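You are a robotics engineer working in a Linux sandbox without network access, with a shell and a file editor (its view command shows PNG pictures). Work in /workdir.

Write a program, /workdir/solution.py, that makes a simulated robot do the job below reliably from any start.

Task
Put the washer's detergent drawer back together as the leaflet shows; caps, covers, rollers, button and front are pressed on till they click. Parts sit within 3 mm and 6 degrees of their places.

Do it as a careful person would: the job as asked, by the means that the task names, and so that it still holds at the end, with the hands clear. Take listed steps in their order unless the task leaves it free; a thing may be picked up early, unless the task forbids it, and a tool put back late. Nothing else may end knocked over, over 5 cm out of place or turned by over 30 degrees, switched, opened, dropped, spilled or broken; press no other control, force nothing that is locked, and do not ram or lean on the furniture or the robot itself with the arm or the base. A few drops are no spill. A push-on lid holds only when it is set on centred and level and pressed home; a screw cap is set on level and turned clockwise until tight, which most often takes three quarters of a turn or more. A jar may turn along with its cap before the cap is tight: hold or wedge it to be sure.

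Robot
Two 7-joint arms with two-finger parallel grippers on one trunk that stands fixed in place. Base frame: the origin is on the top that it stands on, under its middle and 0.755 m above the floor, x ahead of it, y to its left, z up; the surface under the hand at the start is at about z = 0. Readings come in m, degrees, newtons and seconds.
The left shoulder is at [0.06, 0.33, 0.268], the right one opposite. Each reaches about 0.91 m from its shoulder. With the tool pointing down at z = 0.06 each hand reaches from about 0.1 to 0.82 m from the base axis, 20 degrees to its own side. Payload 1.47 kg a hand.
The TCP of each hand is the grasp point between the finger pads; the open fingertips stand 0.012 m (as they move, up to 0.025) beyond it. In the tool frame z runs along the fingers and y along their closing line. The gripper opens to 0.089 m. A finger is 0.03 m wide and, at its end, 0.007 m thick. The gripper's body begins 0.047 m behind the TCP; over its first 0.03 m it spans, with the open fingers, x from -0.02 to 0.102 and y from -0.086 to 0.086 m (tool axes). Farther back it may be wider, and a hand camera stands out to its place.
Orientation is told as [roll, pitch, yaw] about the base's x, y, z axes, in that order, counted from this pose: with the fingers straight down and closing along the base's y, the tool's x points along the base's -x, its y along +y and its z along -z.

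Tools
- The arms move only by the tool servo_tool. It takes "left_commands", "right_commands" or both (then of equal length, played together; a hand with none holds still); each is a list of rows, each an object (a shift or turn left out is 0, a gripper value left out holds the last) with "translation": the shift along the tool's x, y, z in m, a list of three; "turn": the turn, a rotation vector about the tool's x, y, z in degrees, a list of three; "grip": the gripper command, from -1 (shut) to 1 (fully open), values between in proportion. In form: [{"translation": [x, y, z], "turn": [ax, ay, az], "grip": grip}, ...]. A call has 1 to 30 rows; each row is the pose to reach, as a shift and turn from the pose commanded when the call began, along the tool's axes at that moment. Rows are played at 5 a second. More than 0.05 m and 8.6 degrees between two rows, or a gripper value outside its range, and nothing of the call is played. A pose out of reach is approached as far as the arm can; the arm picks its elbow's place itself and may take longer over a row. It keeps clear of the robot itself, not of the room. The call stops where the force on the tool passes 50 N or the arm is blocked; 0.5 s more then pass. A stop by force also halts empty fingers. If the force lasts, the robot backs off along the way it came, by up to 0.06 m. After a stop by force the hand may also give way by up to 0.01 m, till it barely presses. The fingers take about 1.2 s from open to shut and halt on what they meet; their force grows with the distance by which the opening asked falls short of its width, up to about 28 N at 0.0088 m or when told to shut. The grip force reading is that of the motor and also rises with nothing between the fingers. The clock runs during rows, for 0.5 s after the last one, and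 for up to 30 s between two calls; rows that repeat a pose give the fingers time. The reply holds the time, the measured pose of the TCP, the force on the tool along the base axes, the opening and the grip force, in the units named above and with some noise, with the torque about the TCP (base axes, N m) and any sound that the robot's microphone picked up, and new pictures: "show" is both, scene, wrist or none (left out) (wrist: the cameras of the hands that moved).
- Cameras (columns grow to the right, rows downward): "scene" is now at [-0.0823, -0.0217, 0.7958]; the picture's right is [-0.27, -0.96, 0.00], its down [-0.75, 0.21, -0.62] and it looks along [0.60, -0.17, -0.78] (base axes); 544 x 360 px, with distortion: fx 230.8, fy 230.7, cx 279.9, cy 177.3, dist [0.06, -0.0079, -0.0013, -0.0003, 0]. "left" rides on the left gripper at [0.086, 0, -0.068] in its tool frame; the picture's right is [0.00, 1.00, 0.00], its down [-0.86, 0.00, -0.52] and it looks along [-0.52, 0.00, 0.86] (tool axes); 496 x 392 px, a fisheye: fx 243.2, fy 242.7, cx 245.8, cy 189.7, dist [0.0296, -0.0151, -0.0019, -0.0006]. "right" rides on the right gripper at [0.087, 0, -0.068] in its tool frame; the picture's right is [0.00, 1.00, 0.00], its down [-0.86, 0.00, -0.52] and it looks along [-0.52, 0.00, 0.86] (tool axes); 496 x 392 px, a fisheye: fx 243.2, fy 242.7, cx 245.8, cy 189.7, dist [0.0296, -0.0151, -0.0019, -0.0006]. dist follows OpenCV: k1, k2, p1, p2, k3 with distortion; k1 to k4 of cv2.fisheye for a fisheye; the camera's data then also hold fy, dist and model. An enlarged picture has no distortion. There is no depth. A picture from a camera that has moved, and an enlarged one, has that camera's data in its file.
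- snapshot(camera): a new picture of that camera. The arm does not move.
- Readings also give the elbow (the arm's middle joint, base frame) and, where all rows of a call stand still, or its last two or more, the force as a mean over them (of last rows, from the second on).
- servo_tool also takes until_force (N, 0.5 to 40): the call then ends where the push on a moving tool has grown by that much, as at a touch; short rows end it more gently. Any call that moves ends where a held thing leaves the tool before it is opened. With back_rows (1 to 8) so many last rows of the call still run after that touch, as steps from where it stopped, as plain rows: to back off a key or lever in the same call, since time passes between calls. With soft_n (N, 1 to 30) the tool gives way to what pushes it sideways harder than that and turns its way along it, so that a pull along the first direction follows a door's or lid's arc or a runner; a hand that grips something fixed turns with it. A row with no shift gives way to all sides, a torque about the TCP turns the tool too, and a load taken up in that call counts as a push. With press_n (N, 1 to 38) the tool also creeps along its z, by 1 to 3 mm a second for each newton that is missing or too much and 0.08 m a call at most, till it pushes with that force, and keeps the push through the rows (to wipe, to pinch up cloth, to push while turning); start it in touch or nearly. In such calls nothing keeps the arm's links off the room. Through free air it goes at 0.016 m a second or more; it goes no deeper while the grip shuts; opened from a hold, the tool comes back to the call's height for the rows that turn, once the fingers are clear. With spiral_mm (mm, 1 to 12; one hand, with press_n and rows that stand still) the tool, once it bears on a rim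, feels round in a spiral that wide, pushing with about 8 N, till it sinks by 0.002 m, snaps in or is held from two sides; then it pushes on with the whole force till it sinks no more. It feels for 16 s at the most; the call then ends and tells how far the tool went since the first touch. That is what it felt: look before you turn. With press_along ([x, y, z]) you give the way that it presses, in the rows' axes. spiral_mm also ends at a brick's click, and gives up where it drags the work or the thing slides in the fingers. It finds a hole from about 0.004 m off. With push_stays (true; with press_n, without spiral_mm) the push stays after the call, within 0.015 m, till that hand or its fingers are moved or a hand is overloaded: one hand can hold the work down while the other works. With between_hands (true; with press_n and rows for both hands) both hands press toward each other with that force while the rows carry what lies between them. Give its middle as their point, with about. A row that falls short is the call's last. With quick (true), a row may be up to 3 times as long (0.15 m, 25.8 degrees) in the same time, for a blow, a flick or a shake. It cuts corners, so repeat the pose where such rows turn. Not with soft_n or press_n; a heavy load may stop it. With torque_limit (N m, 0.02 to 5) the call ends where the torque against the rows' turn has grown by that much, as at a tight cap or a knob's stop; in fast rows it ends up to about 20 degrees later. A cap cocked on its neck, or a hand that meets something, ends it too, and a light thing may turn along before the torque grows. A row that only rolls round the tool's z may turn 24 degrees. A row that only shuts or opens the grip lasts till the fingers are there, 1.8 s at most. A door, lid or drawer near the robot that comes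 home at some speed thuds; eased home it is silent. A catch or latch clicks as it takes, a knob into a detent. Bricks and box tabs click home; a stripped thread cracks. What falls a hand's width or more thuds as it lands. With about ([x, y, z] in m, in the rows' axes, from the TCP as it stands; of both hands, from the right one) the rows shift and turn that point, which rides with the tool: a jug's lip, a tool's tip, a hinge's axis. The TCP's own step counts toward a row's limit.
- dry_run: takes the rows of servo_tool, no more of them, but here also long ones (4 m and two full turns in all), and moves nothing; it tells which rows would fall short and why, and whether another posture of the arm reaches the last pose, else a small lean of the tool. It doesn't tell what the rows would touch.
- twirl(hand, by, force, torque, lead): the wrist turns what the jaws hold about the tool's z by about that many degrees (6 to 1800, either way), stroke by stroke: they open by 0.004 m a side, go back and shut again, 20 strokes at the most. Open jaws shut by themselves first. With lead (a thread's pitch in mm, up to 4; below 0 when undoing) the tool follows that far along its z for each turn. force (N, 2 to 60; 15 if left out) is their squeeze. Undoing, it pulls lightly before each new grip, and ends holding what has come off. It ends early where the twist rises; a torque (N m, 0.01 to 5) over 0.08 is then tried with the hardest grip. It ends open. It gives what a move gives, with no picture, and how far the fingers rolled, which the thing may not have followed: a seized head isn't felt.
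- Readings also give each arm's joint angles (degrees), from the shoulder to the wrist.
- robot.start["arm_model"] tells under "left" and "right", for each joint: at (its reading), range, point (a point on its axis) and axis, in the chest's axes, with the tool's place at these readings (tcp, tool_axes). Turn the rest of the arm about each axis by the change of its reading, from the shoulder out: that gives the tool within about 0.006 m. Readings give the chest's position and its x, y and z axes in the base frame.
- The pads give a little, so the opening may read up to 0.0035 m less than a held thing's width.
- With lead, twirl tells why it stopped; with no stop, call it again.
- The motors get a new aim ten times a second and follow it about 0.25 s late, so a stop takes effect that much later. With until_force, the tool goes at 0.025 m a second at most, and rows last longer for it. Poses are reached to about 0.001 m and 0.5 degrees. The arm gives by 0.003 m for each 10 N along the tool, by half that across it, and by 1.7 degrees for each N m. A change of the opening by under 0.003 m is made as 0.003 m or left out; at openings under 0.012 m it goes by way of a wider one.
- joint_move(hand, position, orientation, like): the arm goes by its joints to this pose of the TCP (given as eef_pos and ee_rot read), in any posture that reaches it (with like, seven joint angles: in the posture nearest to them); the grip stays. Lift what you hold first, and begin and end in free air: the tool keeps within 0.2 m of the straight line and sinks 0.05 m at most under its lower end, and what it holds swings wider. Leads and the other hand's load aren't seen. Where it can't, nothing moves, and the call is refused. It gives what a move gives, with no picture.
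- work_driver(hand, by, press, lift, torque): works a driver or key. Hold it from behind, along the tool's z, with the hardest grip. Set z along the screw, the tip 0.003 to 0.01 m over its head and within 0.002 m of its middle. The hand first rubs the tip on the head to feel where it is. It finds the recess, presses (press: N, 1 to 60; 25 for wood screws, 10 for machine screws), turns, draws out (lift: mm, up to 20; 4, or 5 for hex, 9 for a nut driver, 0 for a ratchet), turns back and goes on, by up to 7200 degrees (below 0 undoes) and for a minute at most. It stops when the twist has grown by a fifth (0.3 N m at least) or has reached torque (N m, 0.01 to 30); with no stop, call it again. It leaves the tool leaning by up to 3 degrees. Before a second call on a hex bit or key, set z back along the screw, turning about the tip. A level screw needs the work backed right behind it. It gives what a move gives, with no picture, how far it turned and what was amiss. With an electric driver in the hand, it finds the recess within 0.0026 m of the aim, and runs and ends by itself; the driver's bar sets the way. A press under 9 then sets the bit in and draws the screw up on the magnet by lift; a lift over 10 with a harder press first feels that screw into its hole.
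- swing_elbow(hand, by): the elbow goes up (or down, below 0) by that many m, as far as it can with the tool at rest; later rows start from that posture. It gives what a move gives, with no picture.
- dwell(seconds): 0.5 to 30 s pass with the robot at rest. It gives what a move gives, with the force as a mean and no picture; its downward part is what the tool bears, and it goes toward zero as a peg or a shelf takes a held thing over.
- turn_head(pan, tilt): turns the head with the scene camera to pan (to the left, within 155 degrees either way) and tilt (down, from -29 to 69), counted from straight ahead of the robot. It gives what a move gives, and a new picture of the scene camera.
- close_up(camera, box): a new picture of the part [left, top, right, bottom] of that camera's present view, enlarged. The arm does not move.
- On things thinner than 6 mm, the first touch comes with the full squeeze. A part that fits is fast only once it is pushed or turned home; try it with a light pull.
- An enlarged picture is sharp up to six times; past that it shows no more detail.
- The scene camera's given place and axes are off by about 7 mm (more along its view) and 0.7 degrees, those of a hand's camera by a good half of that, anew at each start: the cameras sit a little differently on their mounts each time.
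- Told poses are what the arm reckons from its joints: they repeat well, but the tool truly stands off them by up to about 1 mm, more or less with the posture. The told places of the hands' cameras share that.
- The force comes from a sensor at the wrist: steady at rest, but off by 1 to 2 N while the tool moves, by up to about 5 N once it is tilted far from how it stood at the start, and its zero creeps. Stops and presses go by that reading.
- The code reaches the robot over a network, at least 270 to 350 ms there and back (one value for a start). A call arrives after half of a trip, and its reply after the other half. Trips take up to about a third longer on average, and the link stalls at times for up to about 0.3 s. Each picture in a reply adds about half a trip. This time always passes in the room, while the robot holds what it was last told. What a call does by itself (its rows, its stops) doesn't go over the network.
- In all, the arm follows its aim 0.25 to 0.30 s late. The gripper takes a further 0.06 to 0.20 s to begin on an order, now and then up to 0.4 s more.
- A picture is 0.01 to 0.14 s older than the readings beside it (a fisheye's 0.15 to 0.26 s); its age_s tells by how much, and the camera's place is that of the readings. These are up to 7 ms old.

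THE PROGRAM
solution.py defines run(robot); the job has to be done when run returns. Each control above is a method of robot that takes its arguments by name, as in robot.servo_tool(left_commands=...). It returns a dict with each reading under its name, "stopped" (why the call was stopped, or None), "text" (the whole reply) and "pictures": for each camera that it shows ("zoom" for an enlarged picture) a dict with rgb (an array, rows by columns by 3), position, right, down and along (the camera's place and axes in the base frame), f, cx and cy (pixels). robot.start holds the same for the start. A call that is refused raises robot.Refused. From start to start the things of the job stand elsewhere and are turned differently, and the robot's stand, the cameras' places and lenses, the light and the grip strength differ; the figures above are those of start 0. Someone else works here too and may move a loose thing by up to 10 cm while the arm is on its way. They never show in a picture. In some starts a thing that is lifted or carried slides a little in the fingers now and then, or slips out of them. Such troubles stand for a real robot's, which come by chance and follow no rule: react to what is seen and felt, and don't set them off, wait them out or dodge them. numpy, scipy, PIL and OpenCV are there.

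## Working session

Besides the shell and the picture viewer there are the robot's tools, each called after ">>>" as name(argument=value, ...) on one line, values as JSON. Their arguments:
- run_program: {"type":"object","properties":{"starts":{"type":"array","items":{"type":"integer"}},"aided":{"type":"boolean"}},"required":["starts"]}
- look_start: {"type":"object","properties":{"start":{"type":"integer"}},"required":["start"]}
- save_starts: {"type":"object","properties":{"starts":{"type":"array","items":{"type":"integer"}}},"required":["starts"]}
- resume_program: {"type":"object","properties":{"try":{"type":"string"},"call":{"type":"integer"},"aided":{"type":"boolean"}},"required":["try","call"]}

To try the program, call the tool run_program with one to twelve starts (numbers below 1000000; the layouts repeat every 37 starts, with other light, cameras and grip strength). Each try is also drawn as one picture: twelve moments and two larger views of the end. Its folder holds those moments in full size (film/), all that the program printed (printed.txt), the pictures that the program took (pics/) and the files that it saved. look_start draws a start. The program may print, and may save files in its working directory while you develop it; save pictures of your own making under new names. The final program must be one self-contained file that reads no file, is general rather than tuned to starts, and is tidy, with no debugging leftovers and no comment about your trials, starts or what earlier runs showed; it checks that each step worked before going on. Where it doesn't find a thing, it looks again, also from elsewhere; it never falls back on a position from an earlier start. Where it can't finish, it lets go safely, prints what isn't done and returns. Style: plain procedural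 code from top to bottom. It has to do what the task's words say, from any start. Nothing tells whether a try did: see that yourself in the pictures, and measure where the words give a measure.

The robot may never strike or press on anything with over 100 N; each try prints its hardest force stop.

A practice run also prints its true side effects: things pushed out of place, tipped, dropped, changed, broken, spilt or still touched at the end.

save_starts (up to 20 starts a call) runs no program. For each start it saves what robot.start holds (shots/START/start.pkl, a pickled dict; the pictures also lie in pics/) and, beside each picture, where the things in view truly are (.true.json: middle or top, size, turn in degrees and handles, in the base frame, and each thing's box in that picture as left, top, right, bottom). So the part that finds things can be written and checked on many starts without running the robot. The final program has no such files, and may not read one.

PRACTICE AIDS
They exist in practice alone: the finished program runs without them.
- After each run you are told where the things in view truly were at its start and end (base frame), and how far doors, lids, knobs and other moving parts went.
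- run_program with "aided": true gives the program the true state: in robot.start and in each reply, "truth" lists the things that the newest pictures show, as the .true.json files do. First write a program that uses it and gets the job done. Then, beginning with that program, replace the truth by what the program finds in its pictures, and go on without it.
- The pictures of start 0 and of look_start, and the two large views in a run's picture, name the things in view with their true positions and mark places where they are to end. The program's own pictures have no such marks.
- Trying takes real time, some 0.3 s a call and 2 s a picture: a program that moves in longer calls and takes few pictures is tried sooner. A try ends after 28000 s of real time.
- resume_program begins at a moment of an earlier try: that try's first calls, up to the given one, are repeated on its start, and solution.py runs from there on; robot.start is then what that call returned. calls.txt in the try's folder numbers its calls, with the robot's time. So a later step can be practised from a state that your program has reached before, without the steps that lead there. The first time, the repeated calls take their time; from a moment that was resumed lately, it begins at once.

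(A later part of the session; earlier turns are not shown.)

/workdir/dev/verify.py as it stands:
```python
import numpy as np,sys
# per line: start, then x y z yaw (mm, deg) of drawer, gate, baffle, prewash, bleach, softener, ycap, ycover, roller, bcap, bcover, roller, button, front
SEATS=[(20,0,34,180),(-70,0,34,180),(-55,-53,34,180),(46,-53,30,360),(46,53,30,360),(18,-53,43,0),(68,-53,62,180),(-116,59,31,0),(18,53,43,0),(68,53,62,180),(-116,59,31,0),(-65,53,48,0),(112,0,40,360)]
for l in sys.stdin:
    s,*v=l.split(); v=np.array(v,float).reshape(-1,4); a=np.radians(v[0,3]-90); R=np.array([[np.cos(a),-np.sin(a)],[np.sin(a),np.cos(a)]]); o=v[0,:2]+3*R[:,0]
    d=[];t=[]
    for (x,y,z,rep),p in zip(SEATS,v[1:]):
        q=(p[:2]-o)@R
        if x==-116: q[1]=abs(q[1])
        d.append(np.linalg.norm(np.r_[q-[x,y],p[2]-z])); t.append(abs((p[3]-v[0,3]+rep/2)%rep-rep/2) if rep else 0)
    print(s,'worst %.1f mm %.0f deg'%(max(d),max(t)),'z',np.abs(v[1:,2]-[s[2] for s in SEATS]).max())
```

```bash
cd /workdir; cmp solution.py dev/solution_041.py && cmp solution.py runs/041_start5030/solution.py && echo same; python3 dev/verify.py <<'E'
4996 539 -192 24 100 562 -188 34 100 473 -204 34 100 497 -253 34 100 596 -236 30 100 578 -131 30 100 568 -241 43 56 618 -232 62 100 418 -154 31 116 550 -136 43 70 600 -127 62 100 438 -270 31 140 469 -151 48 128 653 -173 40 100
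4997 568 -235 24 91 592 -235 34 90 502 -236 34 91 517 -288 34 90 618 -288 30 91 617 -182 30 90 590 -289 43 71 640 -288 62 91 455 -177 31 115 589 -182 43 67 639 -182 62 90 456 -295 31 104 506 -183 48 121 683 -234 40 91
5000 539 -137 24 85 562 -140 34 85 472 -131 34 85 482 -186 34 85 583 -195 30 85 592 -89 30 85 555 -192 43 82 605 -197 62 85 421 -186 31 99 564 -87 43 70 614 -91 62 85 432 -69 31 88 482 -79 48 113 653 -148 40 85
5004 518 -170 24 78 540 -175 34 78 452 -156 34 78 456 -212 34 78 555 -232 30 78 576 -128 30 78 527 -227 43 62 576 -237 62 78 395 -205 31 87 549 -122 43 81 598 -133 62 78 419 -89 31 93 468 -106 48 107 630 -194 40 78
5006 584 -129 24 96 607 -127 34 96 517 -136 34 96 538 -186 34 95 639 -176 30 96 627 -71 30 96 611 -179 43 78 661 -173 62 97 478 -199 31 92 599 -74 43 81 649 -69 62 96 465 -82 31 102 517 -82 48 108 698 -117 40 96
5008 517 -163 24 100 540 -159 34 100 451 -175 34 100 475 -224 34 100 574 -206 30 100 556 -102 30 100 546 -211 43 86 595 -203 62 99 415 -240 31 95 528 -107 43 74 577 -99 62 100 395 -124 31 91 447 -121 48 126 630 -143 40 100
5011 534 -260 24 70 556 -268 34 70 471 -236 34 70 467 -291 34 70 561 -326 30 70 598 -227 30 70 535 -317 43 52 582 -334 62 70 408 -276 31 83 572 -217 43 72 619 -235 62 70 448 -165 31 83 494 -189 48 88 642 -299 40 70
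5013 594 -258 24 78 617 -262 34 79 528 -244 34 78 532 -299 34 78 631 -320 30 78 652 -216 30 78 603 -314 43 56 652 -324 62 78 471 -293 31 95 625 -210 43 67 674 -220 62 78 495 -177 31 85 544 -193 48 105 706 -281 40 78
5017 587 -190 24 83 610 -193 34 83 521 -181 34 83 529 -236 34 83 630 -249 30 83 643 -144 30 83 602 -245 43 22 651 -251 62 82 468 -235 31 92 615 -140 43 -59 665 -146 62 83 483 -117 31 92 532 -130 48 113 702 -204 40 83
5022 538 -130 24 89 561 -130 34 88 471 -128 34 89 485 -181 34 88 585 -184 30 88 588 -78 30 88 557 -183 43 81 607 -184 62 88 423 -186 31 104 560 -77 43 72 610 -78 62 88 426 -68 31 101 477 -75 48 115 653 -133 40 89
5026 575 -255 24 80 598 -259 34 80 509 -243 34 79 514 -298 34 80 613 -316 30 80 632 -212 30 80 585 -311 43 61 635 -320 62 80 453 -293 31 95 604 -207 43 62 653 -216 62 80 474 -177 31 94 523 -192 48 110 688 -276 40 80
5030 557 -236 24 92 580 -235 34 92 490 -239 34 92 507 -291 34 92 608 -287 30 93 603 -181 30 92 580 -289 43 75 630 -286 62 93 441 -182 31 104 575 -183 43 67 625 -181 62 92 446 -300 31 103 493 -186 48 122 672 -232 40 92
E
for d in runs/041_*; do echo $d slips $(grep -c "left the tool" $d/printed.txt) met $(grep -c "met something" $d/printed.txt) missed $(grep -c "got it properly" $d/printed.txt); done; ls runs/041_start5017 runs/041_start5017/film; python3 -c "
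from PIL import Image; print(Image.open('/workdir/runs/041_start5017/film.png').size)"
```

```text
same
4996 worst 1.2 mm 0 deg z 0.0
4997 worst 1.5 mm 1 deg z 0.0
5000 worst 1.1 mm 0 deg z 0.0
5004 worst 1.0 mm 0 deg z 0.0
5006 worst 1.5 mm 1 deg z 0.0
5008 worst 1.2 mm 1 deg z 0.0
5011 worst 1.1 mm 0 deg z 0.0
5013 worst 1.0 mm 1 deg z 0.0
5017 worst 1.2 mm 1 deg z 0.0
5022 worst 1.4 mm 1 deg z 0.0
5026 worst 1.5 mm 1 deg z 0.0
5030 worst 1.4 mm 1 deg z 0.0
runs/041_start4996 slips 2 met 1 missed 0
runs/041_start4997 slips 0 met 0 missed 0
runs/041_start5000 slips 2 met 0 missed 0
runs/041_start5004 slips 0 met 0 missed 0
runs/041_start5006 slips 2 met 0 missed 1
runs/041_start5008 slips 0 met 0 missed 0
runs/041_start5011 slips 0 met 0 missed 0
runs/041_start5013 slips 0 met 0 missed 1
runs/041_start5017 slips 4 met 1 missed 0
runs/041_start5022 slips 1 met 0 missed 0
runs/041_start5026 slips 2 met 1 missed 0
runs/041_start5030 slips 0 met 0 missed 0
runs/041_start5017:
calls.txt
film
film.png
pics
printed.txt
solution.py

runs/041_start5017/film:
00_0s.png
01_45s.png
02_98s.png
03_141s.png
04_204s.png
05_365s.png
06_535s.png
07_831s.png
08_972s.png
09_1138s.png
10_1403s.png
11_1565s.png
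(1280, 1000)
```

View /workdir/runs/041_start5017/film.png

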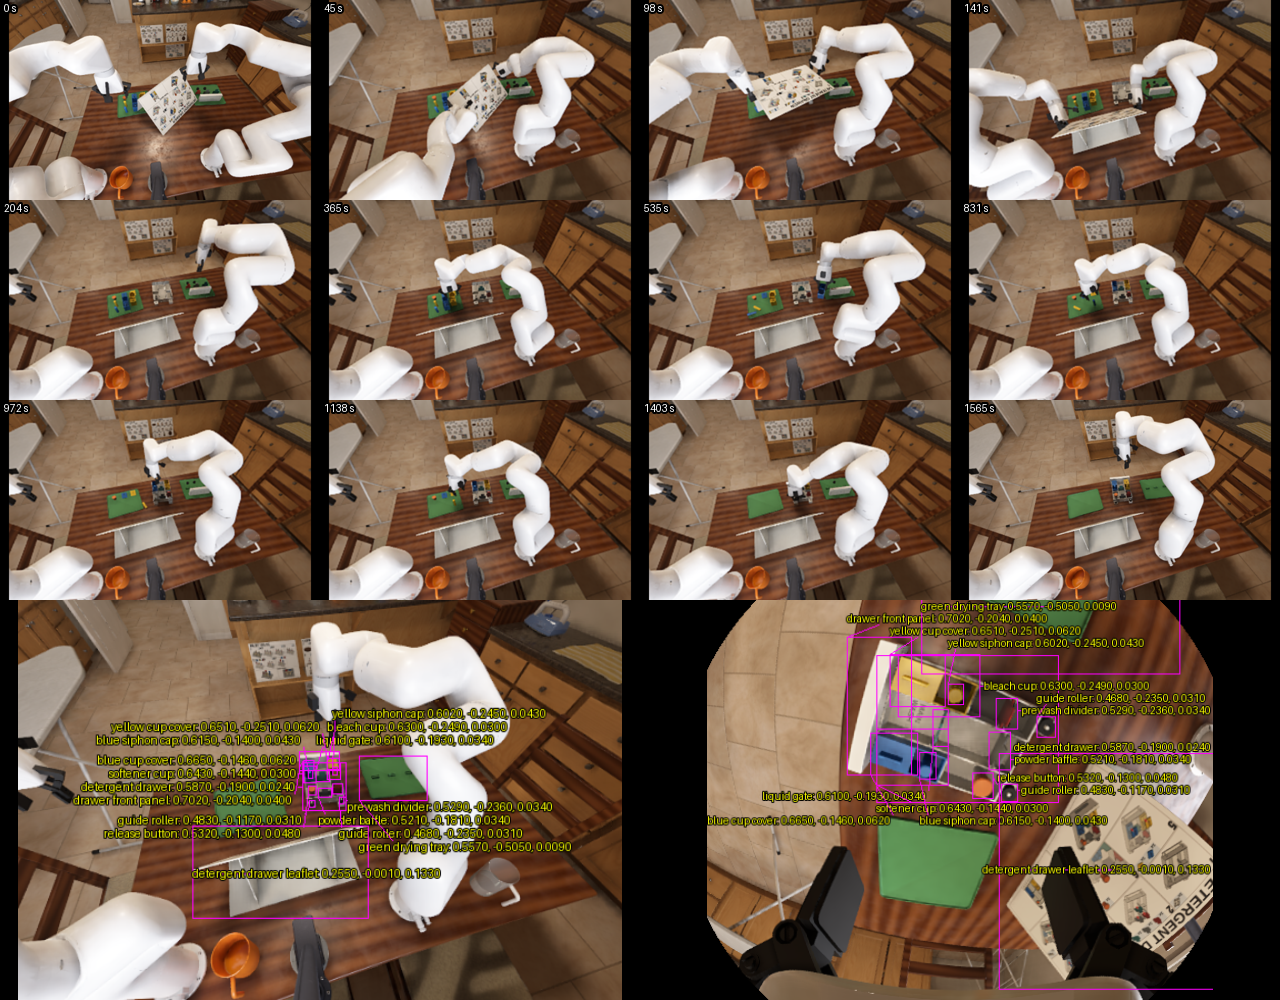

